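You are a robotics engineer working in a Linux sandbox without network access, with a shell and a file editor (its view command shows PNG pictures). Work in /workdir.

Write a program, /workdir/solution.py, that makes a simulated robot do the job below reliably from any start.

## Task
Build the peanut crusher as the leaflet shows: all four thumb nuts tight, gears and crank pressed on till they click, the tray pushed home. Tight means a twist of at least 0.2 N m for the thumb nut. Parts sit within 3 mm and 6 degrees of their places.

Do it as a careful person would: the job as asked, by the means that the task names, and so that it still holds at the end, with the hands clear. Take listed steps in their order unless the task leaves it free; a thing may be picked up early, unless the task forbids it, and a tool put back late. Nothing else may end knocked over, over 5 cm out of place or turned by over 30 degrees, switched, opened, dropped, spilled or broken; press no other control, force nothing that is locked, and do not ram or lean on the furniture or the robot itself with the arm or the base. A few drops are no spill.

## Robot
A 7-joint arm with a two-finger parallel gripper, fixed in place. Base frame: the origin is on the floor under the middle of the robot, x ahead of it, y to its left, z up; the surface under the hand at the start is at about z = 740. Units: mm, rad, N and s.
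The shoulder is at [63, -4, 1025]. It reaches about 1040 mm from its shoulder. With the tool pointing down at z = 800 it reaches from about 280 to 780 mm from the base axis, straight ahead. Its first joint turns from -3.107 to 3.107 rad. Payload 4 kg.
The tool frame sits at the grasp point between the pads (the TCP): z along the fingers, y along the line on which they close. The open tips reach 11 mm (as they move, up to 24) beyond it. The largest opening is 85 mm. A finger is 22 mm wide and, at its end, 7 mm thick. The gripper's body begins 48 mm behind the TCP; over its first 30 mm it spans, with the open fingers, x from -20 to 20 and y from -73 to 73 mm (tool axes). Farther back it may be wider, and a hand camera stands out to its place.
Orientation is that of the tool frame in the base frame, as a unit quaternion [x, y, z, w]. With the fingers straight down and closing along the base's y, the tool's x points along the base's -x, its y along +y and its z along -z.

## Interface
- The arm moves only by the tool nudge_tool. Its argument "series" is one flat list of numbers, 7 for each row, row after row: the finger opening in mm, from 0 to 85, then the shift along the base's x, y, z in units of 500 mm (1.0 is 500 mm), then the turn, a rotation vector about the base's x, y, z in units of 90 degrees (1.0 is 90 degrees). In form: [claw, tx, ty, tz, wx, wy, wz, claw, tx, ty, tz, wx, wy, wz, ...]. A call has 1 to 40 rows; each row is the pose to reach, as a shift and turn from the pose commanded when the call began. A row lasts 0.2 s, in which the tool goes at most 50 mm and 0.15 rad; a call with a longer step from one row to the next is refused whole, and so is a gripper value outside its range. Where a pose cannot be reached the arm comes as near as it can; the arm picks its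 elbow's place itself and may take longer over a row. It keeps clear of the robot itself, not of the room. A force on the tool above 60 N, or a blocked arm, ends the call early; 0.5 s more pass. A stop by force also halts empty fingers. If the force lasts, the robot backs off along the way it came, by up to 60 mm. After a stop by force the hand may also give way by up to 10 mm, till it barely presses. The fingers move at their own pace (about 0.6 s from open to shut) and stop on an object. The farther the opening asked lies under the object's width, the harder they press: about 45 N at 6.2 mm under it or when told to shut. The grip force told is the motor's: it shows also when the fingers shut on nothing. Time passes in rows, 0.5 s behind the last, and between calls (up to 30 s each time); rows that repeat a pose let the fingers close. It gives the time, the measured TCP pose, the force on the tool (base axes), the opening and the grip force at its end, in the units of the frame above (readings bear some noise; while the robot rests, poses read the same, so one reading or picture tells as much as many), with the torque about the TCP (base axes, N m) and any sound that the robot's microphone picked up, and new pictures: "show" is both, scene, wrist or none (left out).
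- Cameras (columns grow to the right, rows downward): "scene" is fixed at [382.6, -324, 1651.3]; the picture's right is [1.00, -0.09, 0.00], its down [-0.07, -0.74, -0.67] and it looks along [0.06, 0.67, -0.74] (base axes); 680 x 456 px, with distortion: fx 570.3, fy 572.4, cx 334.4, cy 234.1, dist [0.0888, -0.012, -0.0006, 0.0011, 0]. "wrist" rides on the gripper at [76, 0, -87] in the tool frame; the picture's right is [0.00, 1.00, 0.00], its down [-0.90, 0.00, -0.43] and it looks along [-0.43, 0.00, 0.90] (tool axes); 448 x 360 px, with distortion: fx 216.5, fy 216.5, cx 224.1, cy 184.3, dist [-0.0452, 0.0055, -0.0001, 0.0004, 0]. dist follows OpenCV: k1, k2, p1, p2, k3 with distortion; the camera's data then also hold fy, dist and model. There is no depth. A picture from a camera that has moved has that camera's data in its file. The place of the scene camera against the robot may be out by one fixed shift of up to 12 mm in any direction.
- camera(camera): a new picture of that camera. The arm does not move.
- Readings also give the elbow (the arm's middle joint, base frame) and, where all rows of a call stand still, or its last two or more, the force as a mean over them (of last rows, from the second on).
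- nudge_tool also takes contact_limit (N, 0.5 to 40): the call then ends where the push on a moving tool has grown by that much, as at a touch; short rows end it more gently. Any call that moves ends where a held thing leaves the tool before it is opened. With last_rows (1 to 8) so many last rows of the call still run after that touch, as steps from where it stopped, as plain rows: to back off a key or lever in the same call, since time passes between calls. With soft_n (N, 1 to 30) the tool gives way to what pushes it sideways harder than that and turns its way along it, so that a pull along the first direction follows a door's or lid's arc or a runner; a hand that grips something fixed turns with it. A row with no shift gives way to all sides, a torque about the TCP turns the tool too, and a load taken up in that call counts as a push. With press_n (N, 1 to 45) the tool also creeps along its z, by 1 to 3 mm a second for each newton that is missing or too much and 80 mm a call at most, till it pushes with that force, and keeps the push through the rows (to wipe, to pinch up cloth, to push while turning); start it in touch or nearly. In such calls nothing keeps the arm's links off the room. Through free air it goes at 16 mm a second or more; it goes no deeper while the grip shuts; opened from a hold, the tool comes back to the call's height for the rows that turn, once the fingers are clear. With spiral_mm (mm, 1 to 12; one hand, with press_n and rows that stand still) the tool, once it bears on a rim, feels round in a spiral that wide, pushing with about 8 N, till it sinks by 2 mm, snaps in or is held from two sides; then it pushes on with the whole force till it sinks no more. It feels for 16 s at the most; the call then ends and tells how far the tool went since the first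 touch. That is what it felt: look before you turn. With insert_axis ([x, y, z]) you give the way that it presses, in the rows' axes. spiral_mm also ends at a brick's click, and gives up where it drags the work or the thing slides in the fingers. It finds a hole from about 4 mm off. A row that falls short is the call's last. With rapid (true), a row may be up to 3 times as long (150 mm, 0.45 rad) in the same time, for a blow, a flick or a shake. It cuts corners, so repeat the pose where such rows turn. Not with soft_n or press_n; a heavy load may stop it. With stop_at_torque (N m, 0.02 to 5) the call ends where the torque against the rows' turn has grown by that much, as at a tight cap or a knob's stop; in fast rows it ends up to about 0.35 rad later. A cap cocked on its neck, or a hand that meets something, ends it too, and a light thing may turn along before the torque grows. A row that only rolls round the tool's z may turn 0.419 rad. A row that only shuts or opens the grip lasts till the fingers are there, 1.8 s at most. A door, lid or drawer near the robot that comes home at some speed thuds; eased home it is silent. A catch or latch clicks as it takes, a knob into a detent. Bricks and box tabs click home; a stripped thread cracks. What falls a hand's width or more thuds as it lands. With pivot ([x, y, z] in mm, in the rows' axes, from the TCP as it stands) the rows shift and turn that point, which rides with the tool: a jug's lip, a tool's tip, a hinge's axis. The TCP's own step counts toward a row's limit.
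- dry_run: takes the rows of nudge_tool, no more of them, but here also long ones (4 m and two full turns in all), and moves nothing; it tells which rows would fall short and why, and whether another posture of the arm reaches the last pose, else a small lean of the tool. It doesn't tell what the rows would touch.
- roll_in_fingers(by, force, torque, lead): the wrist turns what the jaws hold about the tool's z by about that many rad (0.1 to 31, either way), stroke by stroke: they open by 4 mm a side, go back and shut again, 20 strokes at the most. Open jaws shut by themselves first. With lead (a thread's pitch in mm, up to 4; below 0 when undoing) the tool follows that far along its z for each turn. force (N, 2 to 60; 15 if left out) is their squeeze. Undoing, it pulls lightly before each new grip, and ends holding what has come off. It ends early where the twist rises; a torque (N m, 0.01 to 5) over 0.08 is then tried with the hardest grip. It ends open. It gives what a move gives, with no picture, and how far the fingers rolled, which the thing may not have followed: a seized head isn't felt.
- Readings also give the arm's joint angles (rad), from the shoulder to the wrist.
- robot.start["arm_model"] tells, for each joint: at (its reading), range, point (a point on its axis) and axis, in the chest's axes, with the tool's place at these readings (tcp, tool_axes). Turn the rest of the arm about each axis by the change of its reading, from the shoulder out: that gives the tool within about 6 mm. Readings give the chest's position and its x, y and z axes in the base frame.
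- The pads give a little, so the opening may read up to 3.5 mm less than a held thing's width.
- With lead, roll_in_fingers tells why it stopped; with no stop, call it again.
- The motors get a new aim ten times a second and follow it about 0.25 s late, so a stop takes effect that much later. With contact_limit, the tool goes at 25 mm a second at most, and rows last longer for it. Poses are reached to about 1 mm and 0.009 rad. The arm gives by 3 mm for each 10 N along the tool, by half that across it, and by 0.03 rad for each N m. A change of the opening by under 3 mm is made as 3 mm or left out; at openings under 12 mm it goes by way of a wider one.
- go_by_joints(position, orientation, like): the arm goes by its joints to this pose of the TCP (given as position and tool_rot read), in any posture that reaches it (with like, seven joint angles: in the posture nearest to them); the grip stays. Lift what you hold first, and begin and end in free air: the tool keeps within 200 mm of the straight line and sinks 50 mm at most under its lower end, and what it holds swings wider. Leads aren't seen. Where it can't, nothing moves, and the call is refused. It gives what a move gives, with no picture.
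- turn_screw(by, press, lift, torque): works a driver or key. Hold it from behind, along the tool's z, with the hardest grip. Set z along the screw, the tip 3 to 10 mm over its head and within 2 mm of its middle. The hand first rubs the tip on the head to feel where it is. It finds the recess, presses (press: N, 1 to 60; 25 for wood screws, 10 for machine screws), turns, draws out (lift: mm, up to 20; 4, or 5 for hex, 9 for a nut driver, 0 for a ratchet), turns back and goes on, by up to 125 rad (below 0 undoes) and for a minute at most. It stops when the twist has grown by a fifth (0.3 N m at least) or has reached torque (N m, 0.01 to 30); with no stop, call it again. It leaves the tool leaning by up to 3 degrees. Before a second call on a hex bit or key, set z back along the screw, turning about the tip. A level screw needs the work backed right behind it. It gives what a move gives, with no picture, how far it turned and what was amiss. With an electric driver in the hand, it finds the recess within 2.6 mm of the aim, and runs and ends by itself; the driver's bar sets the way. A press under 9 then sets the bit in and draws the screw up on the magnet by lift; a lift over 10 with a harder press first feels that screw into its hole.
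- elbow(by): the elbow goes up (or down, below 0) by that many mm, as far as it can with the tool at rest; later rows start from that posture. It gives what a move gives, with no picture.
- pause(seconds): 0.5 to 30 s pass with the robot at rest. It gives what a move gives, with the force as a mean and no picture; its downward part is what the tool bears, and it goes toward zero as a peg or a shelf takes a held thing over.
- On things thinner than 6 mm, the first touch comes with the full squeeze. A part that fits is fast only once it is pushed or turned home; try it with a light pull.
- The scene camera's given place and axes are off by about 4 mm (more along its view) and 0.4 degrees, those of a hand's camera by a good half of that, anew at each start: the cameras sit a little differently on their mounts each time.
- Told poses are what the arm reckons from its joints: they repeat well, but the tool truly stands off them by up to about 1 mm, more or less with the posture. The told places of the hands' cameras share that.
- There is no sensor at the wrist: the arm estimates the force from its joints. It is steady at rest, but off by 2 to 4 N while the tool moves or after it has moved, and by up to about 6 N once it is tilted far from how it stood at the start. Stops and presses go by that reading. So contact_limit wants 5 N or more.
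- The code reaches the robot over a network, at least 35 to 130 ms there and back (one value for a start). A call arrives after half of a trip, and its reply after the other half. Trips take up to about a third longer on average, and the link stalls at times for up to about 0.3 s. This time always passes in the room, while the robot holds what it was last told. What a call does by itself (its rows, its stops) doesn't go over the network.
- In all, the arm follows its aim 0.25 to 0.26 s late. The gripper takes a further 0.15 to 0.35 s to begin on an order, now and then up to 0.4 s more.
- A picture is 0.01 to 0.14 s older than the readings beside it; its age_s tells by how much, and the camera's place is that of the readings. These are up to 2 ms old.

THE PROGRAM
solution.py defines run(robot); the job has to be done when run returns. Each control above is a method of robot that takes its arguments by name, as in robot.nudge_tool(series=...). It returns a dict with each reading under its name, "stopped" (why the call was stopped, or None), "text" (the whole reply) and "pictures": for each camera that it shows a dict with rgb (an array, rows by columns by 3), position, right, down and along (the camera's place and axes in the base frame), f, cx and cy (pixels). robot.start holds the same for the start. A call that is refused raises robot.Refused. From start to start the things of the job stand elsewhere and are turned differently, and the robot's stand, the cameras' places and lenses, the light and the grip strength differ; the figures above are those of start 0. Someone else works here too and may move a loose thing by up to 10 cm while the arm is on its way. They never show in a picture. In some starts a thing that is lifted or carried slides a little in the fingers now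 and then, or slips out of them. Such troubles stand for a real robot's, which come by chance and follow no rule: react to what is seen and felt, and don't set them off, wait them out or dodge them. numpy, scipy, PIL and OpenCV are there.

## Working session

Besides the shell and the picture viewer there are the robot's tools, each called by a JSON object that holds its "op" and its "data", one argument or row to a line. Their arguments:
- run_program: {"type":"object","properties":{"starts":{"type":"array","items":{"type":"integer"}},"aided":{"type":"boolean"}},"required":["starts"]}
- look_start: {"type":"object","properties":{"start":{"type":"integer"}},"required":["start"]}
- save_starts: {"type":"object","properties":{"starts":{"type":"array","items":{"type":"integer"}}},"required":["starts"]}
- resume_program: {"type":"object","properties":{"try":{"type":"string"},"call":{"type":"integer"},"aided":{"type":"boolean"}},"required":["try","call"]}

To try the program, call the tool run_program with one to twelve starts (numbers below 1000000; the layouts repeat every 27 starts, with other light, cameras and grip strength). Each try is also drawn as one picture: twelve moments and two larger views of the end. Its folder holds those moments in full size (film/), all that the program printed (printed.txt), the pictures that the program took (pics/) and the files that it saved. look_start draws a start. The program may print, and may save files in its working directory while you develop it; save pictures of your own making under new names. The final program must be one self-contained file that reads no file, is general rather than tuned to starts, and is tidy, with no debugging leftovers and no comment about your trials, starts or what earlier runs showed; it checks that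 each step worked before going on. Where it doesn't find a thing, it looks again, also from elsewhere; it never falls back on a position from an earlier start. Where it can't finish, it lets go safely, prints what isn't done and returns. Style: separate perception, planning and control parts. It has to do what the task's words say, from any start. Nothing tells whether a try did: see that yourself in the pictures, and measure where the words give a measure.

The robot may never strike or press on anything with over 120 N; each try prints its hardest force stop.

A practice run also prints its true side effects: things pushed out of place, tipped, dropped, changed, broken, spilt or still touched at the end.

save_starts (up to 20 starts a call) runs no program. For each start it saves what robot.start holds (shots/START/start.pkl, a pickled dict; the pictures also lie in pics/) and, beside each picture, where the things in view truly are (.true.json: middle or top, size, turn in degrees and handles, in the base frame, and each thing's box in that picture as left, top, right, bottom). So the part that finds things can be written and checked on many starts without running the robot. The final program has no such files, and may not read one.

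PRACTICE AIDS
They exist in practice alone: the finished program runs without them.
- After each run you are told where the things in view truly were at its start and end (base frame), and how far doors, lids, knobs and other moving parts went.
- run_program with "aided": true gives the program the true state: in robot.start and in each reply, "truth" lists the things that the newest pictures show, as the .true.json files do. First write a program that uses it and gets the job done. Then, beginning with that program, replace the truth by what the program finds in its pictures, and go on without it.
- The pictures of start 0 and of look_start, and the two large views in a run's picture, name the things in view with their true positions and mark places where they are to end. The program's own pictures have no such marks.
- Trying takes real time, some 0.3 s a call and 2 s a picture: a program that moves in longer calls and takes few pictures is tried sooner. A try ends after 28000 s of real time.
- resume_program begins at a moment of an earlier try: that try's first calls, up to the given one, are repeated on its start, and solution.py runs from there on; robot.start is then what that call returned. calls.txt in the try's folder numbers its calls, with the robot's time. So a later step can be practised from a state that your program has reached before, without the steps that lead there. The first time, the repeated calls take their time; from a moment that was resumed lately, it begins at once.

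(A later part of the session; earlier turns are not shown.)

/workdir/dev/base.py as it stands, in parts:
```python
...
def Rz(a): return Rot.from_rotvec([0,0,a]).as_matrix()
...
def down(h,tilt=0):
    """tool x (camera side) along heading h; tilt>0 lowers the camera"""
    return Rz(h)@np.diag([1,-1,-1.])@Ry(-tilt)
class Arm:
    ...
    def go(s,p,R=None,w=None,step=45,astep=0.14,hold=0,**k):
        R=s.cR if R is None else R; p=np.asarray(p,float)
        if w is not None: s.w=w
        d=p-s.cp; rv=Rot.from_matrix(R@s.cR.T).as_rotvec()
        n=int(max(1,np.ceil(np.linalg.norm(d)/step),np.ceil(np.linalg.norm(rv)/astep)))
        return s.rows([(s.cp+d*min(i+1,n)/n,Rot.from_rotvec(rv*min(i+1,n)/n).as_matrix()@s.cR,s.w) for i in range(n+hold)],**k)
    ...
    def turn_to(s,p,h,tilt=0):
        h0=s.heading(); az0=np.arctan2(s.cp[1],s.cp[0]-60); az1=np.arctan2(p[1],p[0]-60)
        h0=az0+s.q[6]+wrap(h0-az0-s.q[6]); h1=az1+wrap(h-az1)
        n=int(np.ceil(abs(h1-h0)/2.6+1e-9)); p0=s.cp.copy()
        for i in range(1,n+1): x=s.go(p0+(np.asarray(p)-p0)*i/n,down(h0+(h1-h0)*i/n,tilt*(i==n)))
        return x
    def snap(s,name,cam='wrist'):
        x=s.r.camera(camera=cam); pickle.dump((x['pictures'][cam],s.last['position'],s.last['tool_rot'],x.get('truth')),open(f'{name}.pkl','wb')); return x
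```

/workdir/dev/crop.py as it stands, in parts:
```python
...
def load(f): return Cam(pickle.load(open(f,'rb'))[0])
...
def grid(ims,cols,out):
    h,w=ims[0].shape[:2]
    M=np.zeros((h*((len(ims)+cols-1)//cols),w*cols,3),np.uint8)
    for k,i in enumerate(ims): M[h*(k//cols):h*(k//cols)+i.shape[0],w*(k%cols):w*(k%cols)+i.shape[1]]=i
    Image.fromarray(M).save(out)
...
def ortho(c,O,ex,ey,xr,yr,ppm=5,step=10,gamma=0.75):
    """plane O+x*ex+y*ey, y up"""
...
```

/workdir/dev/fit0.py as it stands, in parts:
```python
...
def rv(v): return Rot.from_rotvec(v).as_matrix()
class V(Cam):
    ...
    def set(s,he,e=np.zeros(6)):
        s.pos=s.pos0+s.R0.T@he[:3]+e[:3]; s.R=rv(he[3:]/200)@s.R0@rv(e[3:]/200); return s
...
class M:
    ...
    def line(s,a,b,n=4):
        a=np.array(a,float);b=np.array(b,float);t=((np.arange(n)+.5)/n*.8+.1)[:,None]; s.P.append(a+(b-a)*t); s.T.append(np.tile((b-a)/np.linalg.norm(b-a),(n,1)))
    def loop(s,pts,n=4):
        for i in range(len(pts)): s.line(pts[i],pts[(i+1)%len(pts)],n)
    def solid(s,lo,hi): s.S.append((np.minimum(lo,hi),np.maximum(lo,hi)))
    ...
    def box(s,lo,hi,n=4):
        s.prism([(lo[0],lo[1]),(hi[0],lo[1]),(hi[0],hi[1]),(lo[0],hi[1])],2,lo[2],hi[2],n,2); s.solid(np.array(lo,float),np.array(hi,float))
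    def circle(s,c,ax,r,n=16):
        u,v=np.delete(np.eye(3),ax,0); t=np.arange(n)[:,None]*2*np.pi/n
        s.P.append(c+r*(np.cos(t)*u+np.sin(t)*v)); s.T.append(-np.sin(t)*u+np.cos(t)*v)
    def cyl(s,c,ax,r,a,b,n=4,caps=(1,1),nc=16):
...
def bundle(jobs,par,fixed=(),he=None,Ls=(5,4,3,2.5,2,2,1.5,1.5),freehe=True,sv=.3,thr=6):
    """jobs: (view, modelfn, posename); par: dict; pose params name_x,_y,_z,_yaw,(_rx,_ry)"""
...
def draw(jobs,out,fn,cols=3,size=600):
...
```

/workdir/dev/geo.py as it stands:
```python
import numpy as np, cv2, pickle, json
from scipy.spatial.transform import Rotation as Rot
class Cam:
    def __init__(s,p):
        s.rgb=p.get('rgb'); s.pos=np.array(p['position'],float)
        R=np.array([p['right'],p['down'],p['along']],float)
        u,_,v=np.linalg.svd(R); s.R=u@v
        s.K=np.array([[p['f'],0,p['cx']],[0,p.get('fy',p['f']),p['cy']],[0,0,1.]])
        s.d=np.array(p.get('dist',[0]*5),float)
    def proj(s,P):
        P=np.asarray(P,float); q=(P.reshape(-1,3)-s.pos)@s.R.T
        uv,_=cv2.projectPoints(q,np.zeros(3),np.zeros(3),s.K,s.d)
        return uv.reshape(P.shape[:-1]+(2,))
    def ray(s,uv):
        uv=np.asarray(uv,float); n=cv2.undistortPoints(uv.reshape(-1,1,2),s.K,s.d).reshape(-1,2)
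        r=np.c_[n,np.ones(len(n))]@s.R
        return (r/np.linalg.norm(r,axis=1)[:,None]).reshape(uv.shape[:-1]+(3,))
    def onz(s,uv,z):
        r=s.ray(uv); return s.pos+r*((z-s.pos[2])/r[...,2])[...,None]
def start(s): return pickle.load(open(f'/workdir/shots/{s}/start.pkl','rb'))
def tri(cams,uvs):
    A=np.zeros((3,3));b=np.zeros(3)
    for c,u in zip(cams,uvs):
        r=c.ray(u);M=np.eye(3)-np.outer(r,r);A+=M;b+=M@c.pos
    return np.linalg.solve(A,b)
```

View /tmp/a.png

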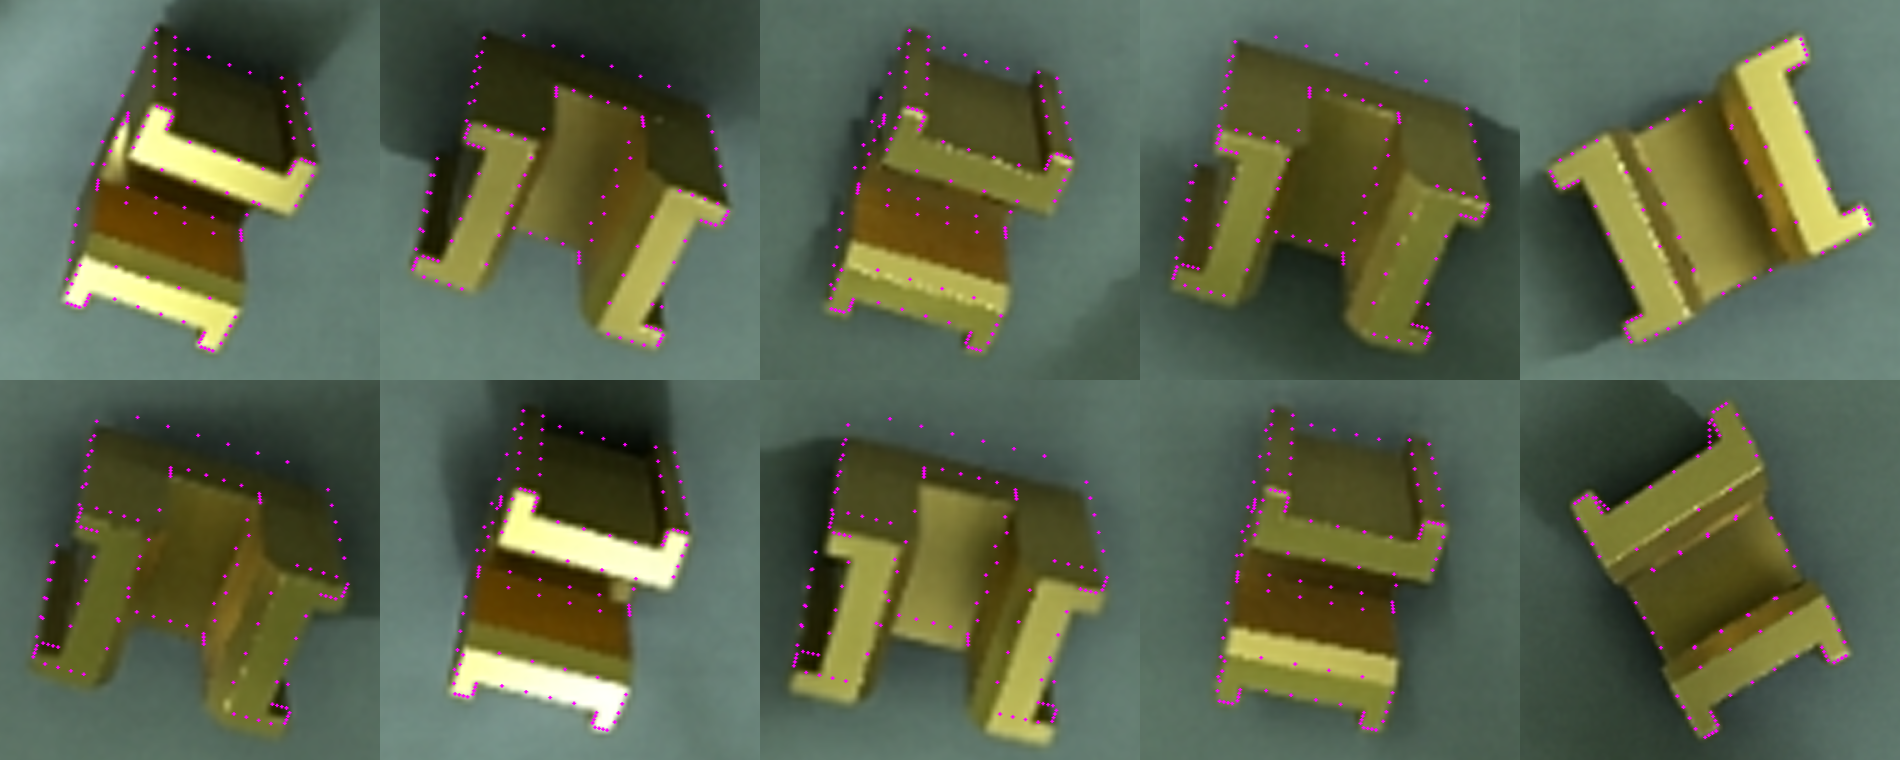

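View /tmp/b.png

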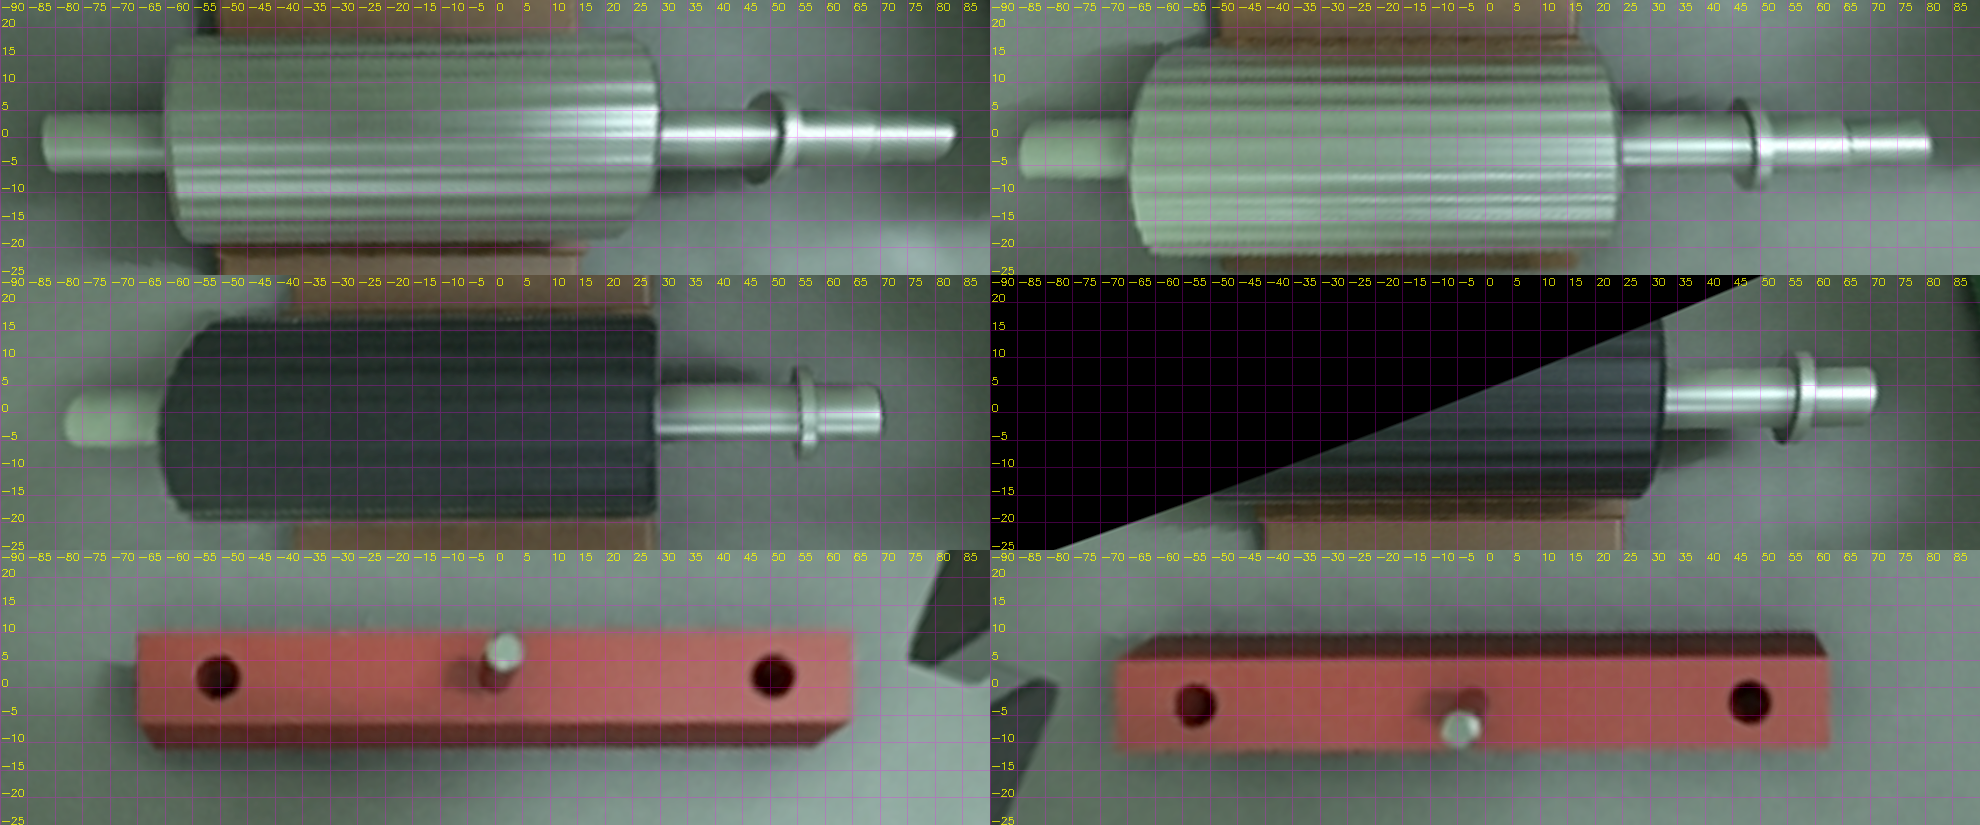

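```bash
cd /workdir/dev; cat >> m_frame.py <<'E'
def bar(m,p):
    m.box([-p['rw'],-p['rl'],0],[p['rw'],p['rl'],p['rh']],8)
    for s in(1,-1): m.circle(np.array([0,s*p['rhy'],p['rh']]),2,p['rhr'],12)
    m.cyl((0,0),2,p['rpr'],p['rh'],p['rph'],3,(0,1),10)
def nut(m,p):
    m.cyl((0,0),2,p['nr'],0,p['nh'],4,(1,1),32); m.circle(np.array([0,0,p['nh']]),2,p['nhr'],16)
def roller(long):
    def f(m,p):
        b=p['ob']; m.cyl((0,0),0,p['oR'],-b,b,10,(1,1),24)
        m.cyl((0,0),0,p['or'],-p['oe'],-b,5,(1,0),10); m.cyl((0,0),0,p['or'],b,p['oc0'],6,(0,0))
        m.cyl((0,0),0,p['ocr'],p['oc0'],p['oc1'],1,(1,1),14)
        if long: m.cyl((0,0),0,p['ogr'],p['oc1'],p['og'],4,(0,0)); m.cyl((0,0),0,p['okr'],p['og'],p['ok'],4,(0,1),10)
        else: m.cyl((0,0),0,p['ogr2'],p['oc1'],p['og2'],4,(0,1),10)
    return f
E
cat > m3.py <<'E'
from m_frame import *
par=dict(f_x=483.4,f_y=393.1,f_z=740,f_yaw=-34.7,bx=85,by=75,bh=12,wy=62.7,H=111,F=88,s0=6,s1=31.4,wi=43.6,wo=57.6,sx=50.5,sy=48,sr=2.6,sh=131,yx=43,y0=63,y1=68.7,yh=59.5)
par.update(a_x=430.9,a_y=264.4,a_z=740,a_yaw=-120,b_x=93,b_y=558,b_z=740,b_yaw=-154,kx=10.5,ky=15,kxi=7.8,kyi=12.2,kH=24,ku=5.5,kuc=7.5,kuz=8,kcz=20)
par.update(c_x=227,c_y=460.5,c_z=740,c_yaw=-132,rw=8,rl=62,rh=12,rhy=48,rhr=3.7,rpr=3,rph=22)
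par.update(n_x=166,n_y=676,n_z=740,n_yaw=0,nr=12.3,nh=15,nhr=3.5)
jobs=[(V(R+f'frame{k}.pkl'),frame,'f') for k in (0,1,2,3,4,5,6,7)]
j2=[(V(R+f'block{k}.pkl'),block,'a') for k in (0,1,2,3,'top')]+[(V(R+f'block2{k}.pkl'),block,'b') for k in (0,1,2,3,'top')]+[(V(R+f'bar{k}.pkl'),bar,'c') for k in (0,1,2,3,'top')]+[(V(R+f'nut{k}.pkl'),nut,'n') for k in (0,1,2,3,'top')]
par,he,out=bundle(jobs+j2,par,fixed=['f_z','a_z','b_z','c_z','n_z','n_yaw'],he=np.array([.9,-.3,4.8,.26,-.8,-1]),sv=.4,Ls=(4,3,2.5,2,2,1.5,1.5))
np.save('he0.npy',he); draw(j2,out[8:],'/tmp/a.png',5,330)
E
export OMP_NUM_THREADS=1 OPENBLAS_NUM_THREADS=1; time python3 m3.py
```

```text
f_x=483.44(0.15) f_y=393.10(0.15) f_yaw=-34.70(0.18) bx=84.10(0.29) by=73.97(0.26) bh=12.25(0.61) wy=61.85(0.20) H=110.64(0.36) F=87.89(0.40) s0=5.96(0.04) s1=31.06(0.10) wi=43.08(0.14) wo=56.91(0.18) sx=49.92(0.17) sy=47.40(0.16) sr=2.58(0.03) sh=130.81(0.36) yx=42.84(0.16) y0=62.14(0.21) y1=67.92(0.24) yh=59.41(0.48) a_x=430.71(0.20) a_y=264.23(0.20) a_yaw=-120.01(0.21) b_x=93.02(0.20) b_y=557.56(0.20) b_yaw=-154.29(0.21) kx=10.38(0.04) ky=14.85(0.05) kxi=7.65(0.04) kyi=12.06(0.05) kH=23.31(0.18) ku=5.53(0.04) kuc=7.43(0.05) kuz=8.01(0.21) kcz=20.34(0.21) c_x=226.89(0.20) c_y=460.20(0.20) c_yaw=-132.00(0.19) rw=7.88(0.05) rl=61.78(0.20) rh=11.69(0.27) rhy=47.99(0.16) rhr=3.74(0.04) rpr=2.81(0.06) rph=20.19(0.31) n_x=165.90(0.20) n_y=675.73(0.21) nr=12.25(0.06) nh=14.90(0.33) nhr=3.36(0.05)
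he [ 0.88 -0.26  7.07  0.16 -0.92 -1.14] [0.23 0.15 0.49 0.14 0.3  0.58]
E rms [0.13 0.13 0.13 0.03 0.03 0.04] med |d| [0.17, 0.2, 0.19, 0.21, 0.17, 0.19, 0.2, 0.21, 0.12, 0.12, 0.17, 0.21, 0.17, 0.19, 0.13, 0.11, 0.14, 0.19, 0.08, 0.1, 0.11, 0.12, 0.12, 0.18, 0.45, 0.24, 0.17, 0.43]
real	0m12.713s
user	0m12.662s
sys	0m0.068s
```

View /tmp/a.png

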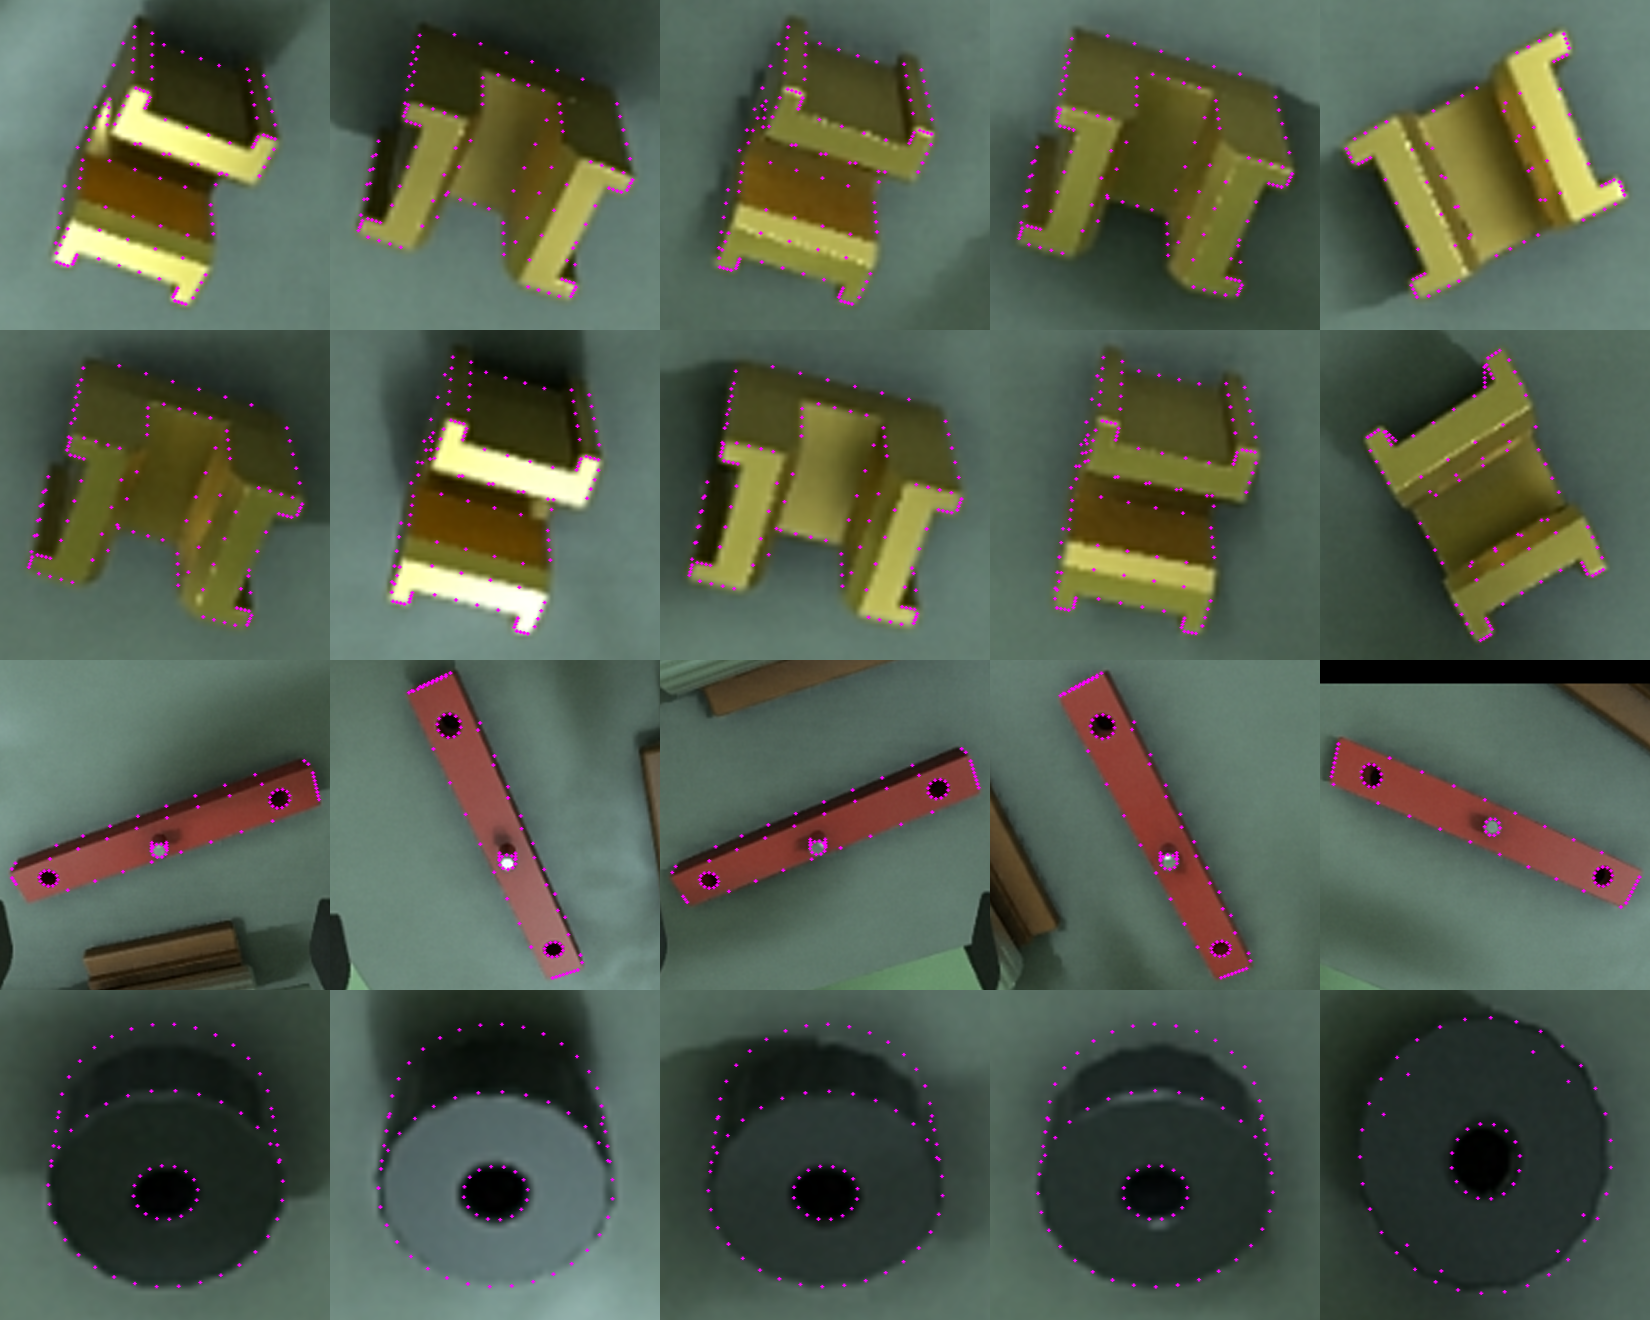

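```bash
cd /workdir/dev; cat >> m_frame.py <<'E'
def crank(m,p):
    # x along the bore (outward), y from the hub to the handle
    m.cyl((0,0),0,p['hr'],0,p['hl'],4,(1,1),20); m.circle(np.array([p['hl'],0,0]),0,p['hb'],10); m.circle(np.array([0,0,0.]),0,p['hb'],10)
    m.box([p['a0'],p['hr'],-p['aw']],[p['a1'],p['al'],p['aw']],8)
    m.cyl((p['gy'],0),0,p['gr'],p['g0'],p['g1'],8,(0,0)); m.circle(np.array([p['g2'],p['gy'],0]),0,p['gr']-3,10)
def rect(m,a,b,z,n=10): m.loop([(-a,-b,z),(a,-b,z),(a,b,z),(-a,b,z)],n)
def hopper(m,p):
    rect(m,p['pa'],p['pb'],p['pH']); rect(m,p['pai'],p['pbi'],p['pH']); 
    for s in(1,-1):
        m.solid(np.array([s*p['pa'],-p['pb'],p['pk']]),np.array([s*p['pai'],p['pb'],p['pH']])); m.solid(np.array([-p['pa'],s*p['pb'],p['pk']]),np.array([p['pa'],s*p['pbi'],p['pH']]))
    rect(m,p['pai'],p['pbi'],p['pk']); rect(m,p['ta'],p['tb'],p['tz'],6)
def tray(m,p):
    a,b,H,t=p['ya'],p['yb'],p['yH'],p['yt']; c=6
    for s in(1,-1):
        for o in(0,t):
            m.line((s*(a-o),-b+c,H),(s*(a-o),b-c,H),10); m.line((-a+c,s*(b-o),H),(a-c,s*(b-o),H),8)
        m.line((s*a,-b+c,0),(s*a,b-c,0),6); m.line((-a+c,s*b,0),(a-c,s*b,0),6)
        m.solid(np.array([s*a,-b,0]),np.array([s*(a-t),b,H])); m.solid(np.array([-a,s*b,0]),np.array([a,s*(b-t),H]))
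    m.solid(np.array([-a,-b,0]),np.array([a,b,3]))
    m.box([-p['hw'],-p['he'],p['h0']],[p['hw'],-b,p['h1']],5)
def gear(m,p):
    m.circle(np.array([0,0,p['gh']]),2,p['gb'],20)
E
cat > m4.py <<'E'
from m_frame import *
from crop import ortho,grid
he=np.load('he0.npy'); he[2]-=.7; he[1]+=.25
K=(0,1,2,3,'top')
par=dict(s_x=310-11.3,s_y=492+13,s_z=765.5,s_yaw=-48.7,s_ry=0,t_x=358-6,t_y=545+7,t_z=765.5,t_yaw=-48.7,t_ry=0,ob=39,oR=17.5,oe=61,oc0=62,oc1=65,ocr=7.5,ogr=4.7,og=78,okr=4,ok=94,ogr2=4.7,og2=77); par['or']=5
j1=[(V(R+f'rollers{k}.pkl'),roller(1),'s') for k in K]+[(V(R+f'rollers{k}.pkl'),roller(0),'t') for k in K[:4]]
par,_,o1=bundle(j1,par,he=he,freehe=False,sv=.4,Ls=(5,4,3,2.5,2,2,1.5,1.5))
par=dict(p_x=773,p_y=133,p_z=740,p_yaw=-111,pa=62,pb=48,pH=81,pai=59,pbi=45,pk=66,ta=34,tb=12,tz=15)
j2=[(V(R+f'hopper{k}.pkl'),hopper,'p') for k in K]
par,_,o2=bundle(j2,par,fixed=['p_z'],he=he,freehe=False,sv=.4,Ls=(8,6,5,4,3,2.5,2,2,1.5,1.5))
par=dict(y_x=681+12,y_y=327+4.6,y_z=740,y_yaw=-69,ya=41,yb=58,yH=40,yt=3,hw=5,he=84,h0=15,h1=33)
j3=[(V(R+f'tray{k}.pkl'),tray,'y') for k in K]
par,_,o3=bundle(j3,par,fixed=['y_z'],he=he,freehe=False,sv=.4,Ls=(8,6,5,4,3,2.5,2,2,1.5,1.5))
draw(j1[:3]+j1[5:7]+j2+j3,o1[:3]+o1[5:7]+o2+o3,'/tmp/a.png',5,380)
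L=lambda n: V(R+n+'.pkl').set(he)
def fr(x,y,z,yaw): return (np.array([x,y,z],float),)+tuple(rv([0,0,np.radians(yaw)]).T)
O,ex,ey,ez=fr(485,180,750,-145); ims=[ortho(L(f'crank{k}'),O,ex,ey,(-50,50),(-40,40),6,5) for k in (0,1,2,'top')]
O,ex,ey,ez=fr(543,238,752,0); ims+=[ortho(L(f'blue{k}'),O,ex,ey,(-30,30),(-24,24),10,2) for k in (0,'top')]
grid(ims,3,'/tmp/b.png')
E
export OMP_NUM_THREADS=1 OPENBLAS_NUM_THREADS=1; time python3 m4.py
```

```text
s_x=298.04(0.21) s_y=504.39(0.20) s_z=765.39(0.35) s_yaw=-48.77(0.05) s_ry=0.21(0.11) t_x=352.07(0.23) t_y=551.81(0.23) t_z=764.92(0.36) t_yaw=-48.82(0.06) t_ry=-0.01(0.14) ob=37.93(0.09) oR=17.42(0.05) oe=60.93(0.16) oc0=62.58(0.15) oc1=64.79(0.16) ocr=7.91(0.07) ogr=4.49(0.11) og=78.00(1.83) okr=3.77(0.09) ok=93.36(0.24) ogr2=5.10(0.09) og2=76.24(0.19) or=4.98(0.04)
he [ 0.88 -0.01  6.37  0.16 -0.92 -1.14] [3. 3. 3. 3. 3. 3.]
E rms [0.35 0.29 0.25 0.04 0.06 0.04] med |d| [0.19, 0.36, 0.26, 0.42, 0.23, 0.13, 0.31, 0.19, 0.15]
p_x=772.29(0.19) p_y=133.33(0.19) p_yaw=-110.99(0.05) pa=62.22(0.17) pb=48.21(0.13) pH=81.31(0.35) pai=59.03(0.16) pbi=45.03(0.12) pk=61.43(0.40) ta=35.46(0.15) tb=14.27(0.13) tz=14.25(0.62)
he [ 0.88 -0.01  6.37  0.16 -0.92 -1.14] [3. 3. 3. 3. 3. 3.]
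E rms [0.16 0.12 0.27 0.03 0.04 0.01] med |d| [0.11, 0.1, 0.09, 0.08, 0.07]
y_x=692.30(0.20) y_y=332.15(0.19) y_yaw=-69.06(0.05) ya=40.66(0.12) yb=57.42(0.16) yH=40.27(0.40) yt=2.20(0.06) hw=5.62(0.07) he=83.66(0.24) h0=8.89(0.71) h1=35.87(0.43)
he [ 0.88 -0.01  6.37  0.16 -0.92 -1.14] [3. 3. 3. 3. 3. 3.]
E rms [0.15 0.18 0.2  0.06 0.02 0.02] med |d| [0.29, 0.22, 0.27, 0.16, 0.16]
real	0m4.118s
user	0m4.031s
sys	0m0.104s
```

View /tmp/a.png

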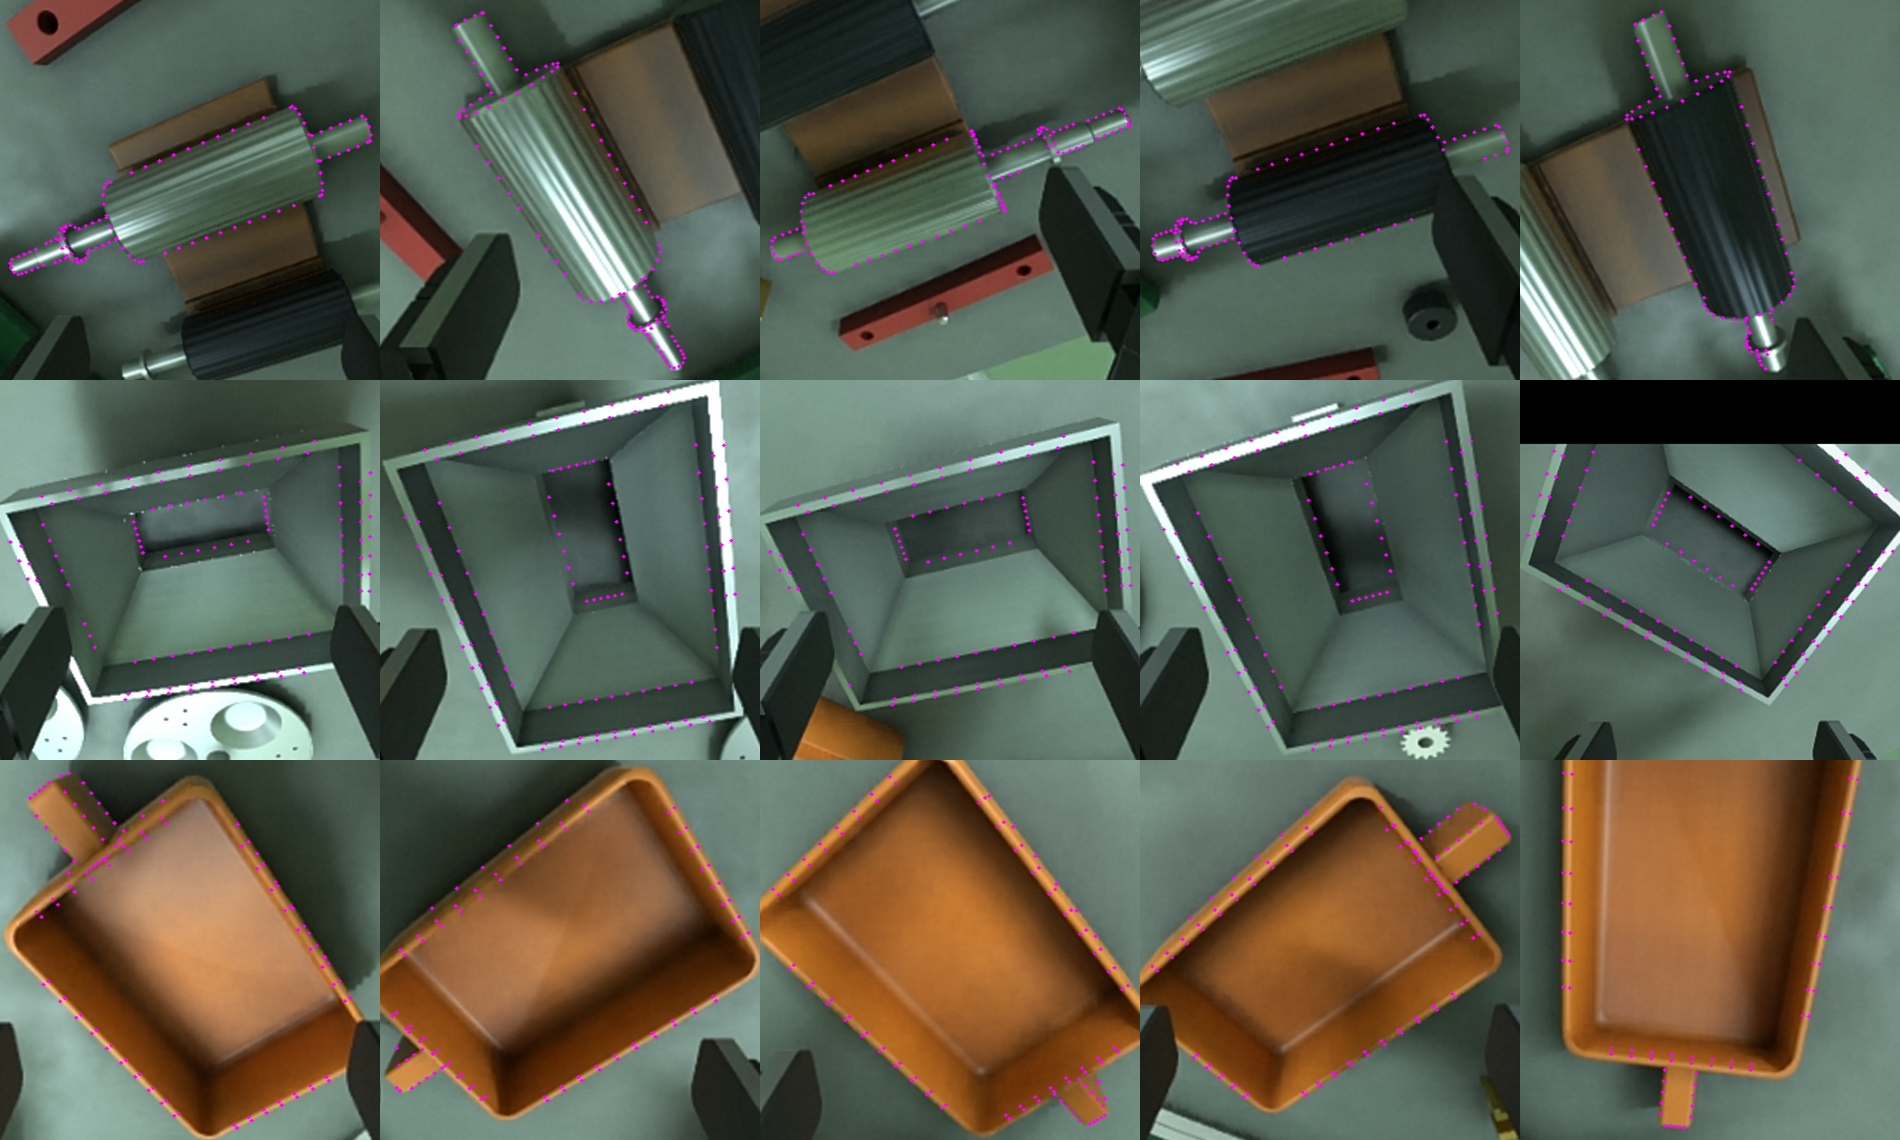

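View /tmp/b.png

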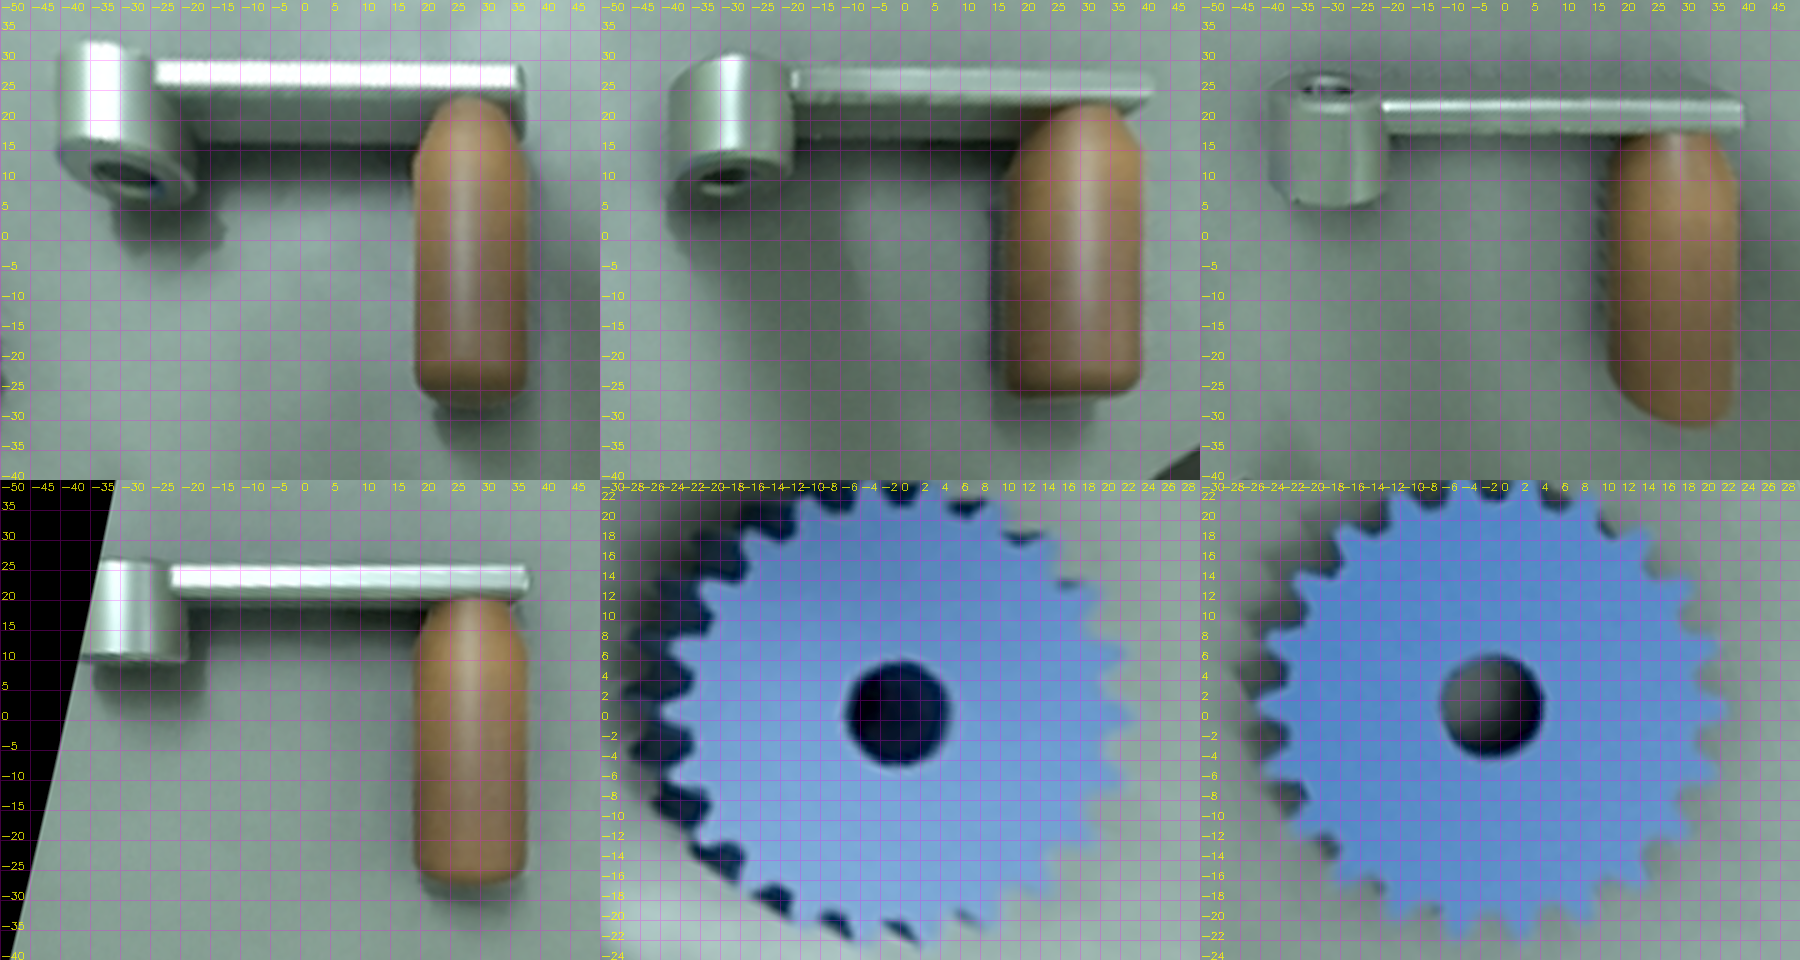

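```bash
cd /workdir
cat > dev/e3.py <<'E'
def run(robot):
    a=Arm(robot)
    F=Rz(np.radians(-34.7)); O=np.array([483.4,393.1,740.]); yaw=np.radians(-34.7)
    g=O+F@[50.5,0,100]
    a.turn_to(g+[0,0,70],yaw+np.pi/2); a.go(a.cp,w=40,hold=3)
    a.snap('pre'); a.go(g,step=15,hold=2); x=a.go(g,w=0,hold=6); print(x['text'])
    for dz in (3,6,10,15,20,25):
        x=a.go(g+[0,0,dz],step=2,hold=4); print(x['force'],x['moment'])
    a.snap('up'); a.snap('ups','scene')
    a.go(g+[0,0,4],step=2,hold=3)
    for k in range(1,5):
        x=a.go(g+F@[0,-8*k,4],step=2); print(x['force'],x['moment'])
    O2=O+F@[0,-32,0]
    for k in range(1,9):
        F2=Rz(yaw-0.1*k); x=a.go(O2+F@[0,-4*k,0]+F2@[50.5,0,104],down(yaw+np.pi/2-0.1*k),step=3,astep=.03); print(x['force'],x['moment'])
    a.go(a.cp-[0,0,4],step=2); a.go(a.cp,w=40,hold=4); a.go(a.cp+[0,0,100]); a.snap('end'); a.snap('ends','scene')
    print(robot.dry_run(series=[40,0,0,0,0,0,0,40,1,0,0,0,0,0]))
E
cat dev/base.py dev/e3.py > solution.py
```

```text
(no output)
```

{"op": "run_program", "data": {
  "starts": [0],
  "aided": true
}}

```text
start 0: the program ran to its end; ended at 52 s after 32 calls; force stops 0; side effects: none; picture: runs/006_start0/film.png
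truly, at the start (base frame, mm): crusher frame middle [484.0, 393.0, 805.0], turned -35.0 degrees; bearing block middle [629.0, 454.0, 752.0], turned 178.0 degrees; bearing block middle [431.0, 264.0, 752.0], turned -120.0 degrees; bearing block middle [199.0, 567.0, 752.0], turned 168.0 degrees; bearing block middle [93.0, 558.0, 752.0], turned -154.0 degrees; long silver roller middle [310.0, 492.0, 765.0], turned -139.0 degrees; short black roller middle [358.0, 545.0, 765.0], turned -139.0 degrees; clamp bar middle [228.0, 460.0, 751.0], turned -132.0 degrees; clamp bar middle [505.0, 577.0, 751.0], turned -142.0 degrees; hopper middle [773.0, 133.0, 780.0], turned -111.0 degrees; catch tray middle [681.0, 327.0, 760.0], turned -69.0 degrees; thumb nut middle [329.0, 812.0, 747.0], turned 119.0 degrees; thumb nut middle [166.0, 676.0, 747.0], turned 153.0 degrees; thumb nut middle [419.0, 632.0, 747.0], turned -52.0 degrees; thumb nut middle [319.0, 701.0, 747.0], turned 24.0 degrees; small white gear middle [823.0, 281.0, 746.0], turned -140.0 degrees
truly, at the end (base frame, mm): crusher frame middle [444.0, 343.0, 805.0], turned -80.0 degrees; bearing block middle [629.0, 454.0, 752.0], turned 178.0 degrees; bearing block middle [374.0, 245.0, 752.0], turned -168.0 degrees; bearing block middle [199.0, 567.0, 752.0], turned 168.0 degrees; bearing block middle [93.0, 558.0, 752.0], turned -154.0 degrees; long silver roller middle [310.0, 492.0, 765.0], turned -139.0 degrees; short black roller middle [358.0, 545.0, 765.0], turned -139.0 degrees; clamp bar middle [228.0, 460.0, 751.0], turned -132.0 degrees; clamp bar middle [505.0, 577.0, 751.0], turned -142.0 degrees; hopper middle [773.0, 133.0, 780.0], turned -111.0 degrees; catch tray middle [681.0,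 327.0, 760.0], turned -69.0 degrees; thumb nut middle [329.0, 812.0, 747.0], turned 119.0 degrees; thumb nut middle [166.0, 676.0, 747.0], turned 153.0 degrees; thumb nut middle [419.0, 632.0, 747.0], turned -52.0 degrees; thumb nut middle [319.0, 701.0, 747.0], turned 24.0 degrees; small white gear middle [823.0, 281.0, 746.0], turned -140.0 degrees
 the last pose from here)', 'would fall short': 'row 2 (row 2: joint 4 at its end (1 is at the shoulder); short by 260.0 mm and 0.0 rad; no clear posture reaches the last pose from here)', 'truth': [{'name': 'crusher frame', 'centre': [444.0, 343.0, 805.0], 'size': [170.0, 150.0, 131.0], 'yaw': -80.0, 'tilt': 0, 'foot_top_z': [740.0, 871.0]}, {'name': 'bearing block', 'centre': [629.0, 454.0, 752.0], 'size': [21.0, 30.0, 24.0], 'yaw': 178.0, 'tilt': 0, 'foot_top_z': [740.0, 764.0]}, {'name': 'bearing block', 'centre': [374.0, 245.0, 752.0], 'size': [21.0, 30.0, 24.0], 'yaw': -168.0, 'tilt': 0, 'foot_top_z': [740.0, 764.0]}, {'name': 'bearing block', 'centre': [199.0, 567.0, 752.0], 'size': [21.0, 30.0, 24.0], 'yaw': 168.0, 'tilt': 0, 'foot_top_z': [740.0, 764.0]}, {'name': 'bearing block', 'centre': [93.0, 558.0, 752.0], 'size': [21.0, 30.0, 24.0], 'yaw': -154.0, 'tilt': 0, 'foot_top_z': [740.0, 764.0]}, {'name': 'long silver roller', 'centre': [310.0, 492.0, 765.0], 'size': [35.0, 35.0, 155.0], 'yaw': -139.0, 'tilt': 90, 'foot_top_z': [747.0, 784.0]}, {'name': 'short black roller', 'centre': [358.0, 545.0, 765.0], 'size': [35.0, 35.0, 138.0], 'yaw': -139.0, 'tilt': 90, 'foot_top_z': [747.0, 784.0]}, {'name': 'clamp bar', 'centre': [228.0, 460.0, 751.0], 'size': [16.0, 124.0, 22.0], 'yaw': -132.0, 'tilt': 0, 'foot_top_z': [740.0, 762.0]}, {'name': 'clamp bar', 'centre': [505.0, 577.0, 751.0], 'size': [16.0, 124.0, 22.0], 'yaw':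 -142.0, 'tilt': 0, 'foot_top_z': [740.0, 762.0]}, {'name': 'hopper', 'centre': [773.0, 133.0, 780.0], 'size': [124.0, 96.0, 81.0], 'yaw': -111.0, 'tilt': 0, 'foot_top_z': [740.0, 821.0]}, {'name': 'catch tray', 'centre': [681.0, 327.0, 760.0], 'size': [82.0, 142.0, 40.0], 'yaw': -69.0, 'tilt': 0, 'foot_top_z': [740.0, 780.0]}, {'name': 'thumb nut', 'centre': [329.0, 812.0, 747.0], 'size': [25.0, 24.0, 15.0], 'yaw': 119.0, 'tilt': 0, 'foot_top_z': [740.0, 755.0]}, {'name': 'thumb nut', 'centre': [166.0, 676.0, 747.0], 'size': [25.0, 24.0, 15.0], 'yaw': 153.0, 'tilt': 0, 'foot_top_z': [740.0, 755.0]}, {'name': 'thumb nut', 'centre': [419.0, 632.0, 747.0], 'size': [25.0, 24.0, 15.0], 'yaw': -52.0, 'tilt': 0, 'foot_top_z': [740.0, 755.0]}, {'name': 'thumb nut', 'centre': [319.0, 701.0, 747.0], 'size': [25.0, 24.0, 15.0], 'yaw': 24.0, 'tilt': 0, 'foot_top_z': [740.0, 755.0]}, {'name': 'small white gear', 'centre': [823.0, 281.0, 746.0], 'size': [29.0, 29.0, 12.0], 'yaw': -140.0, 'tilt': 0, 'foot_top_z': [740.0, 752.0]}], 'pictures': {}}
```

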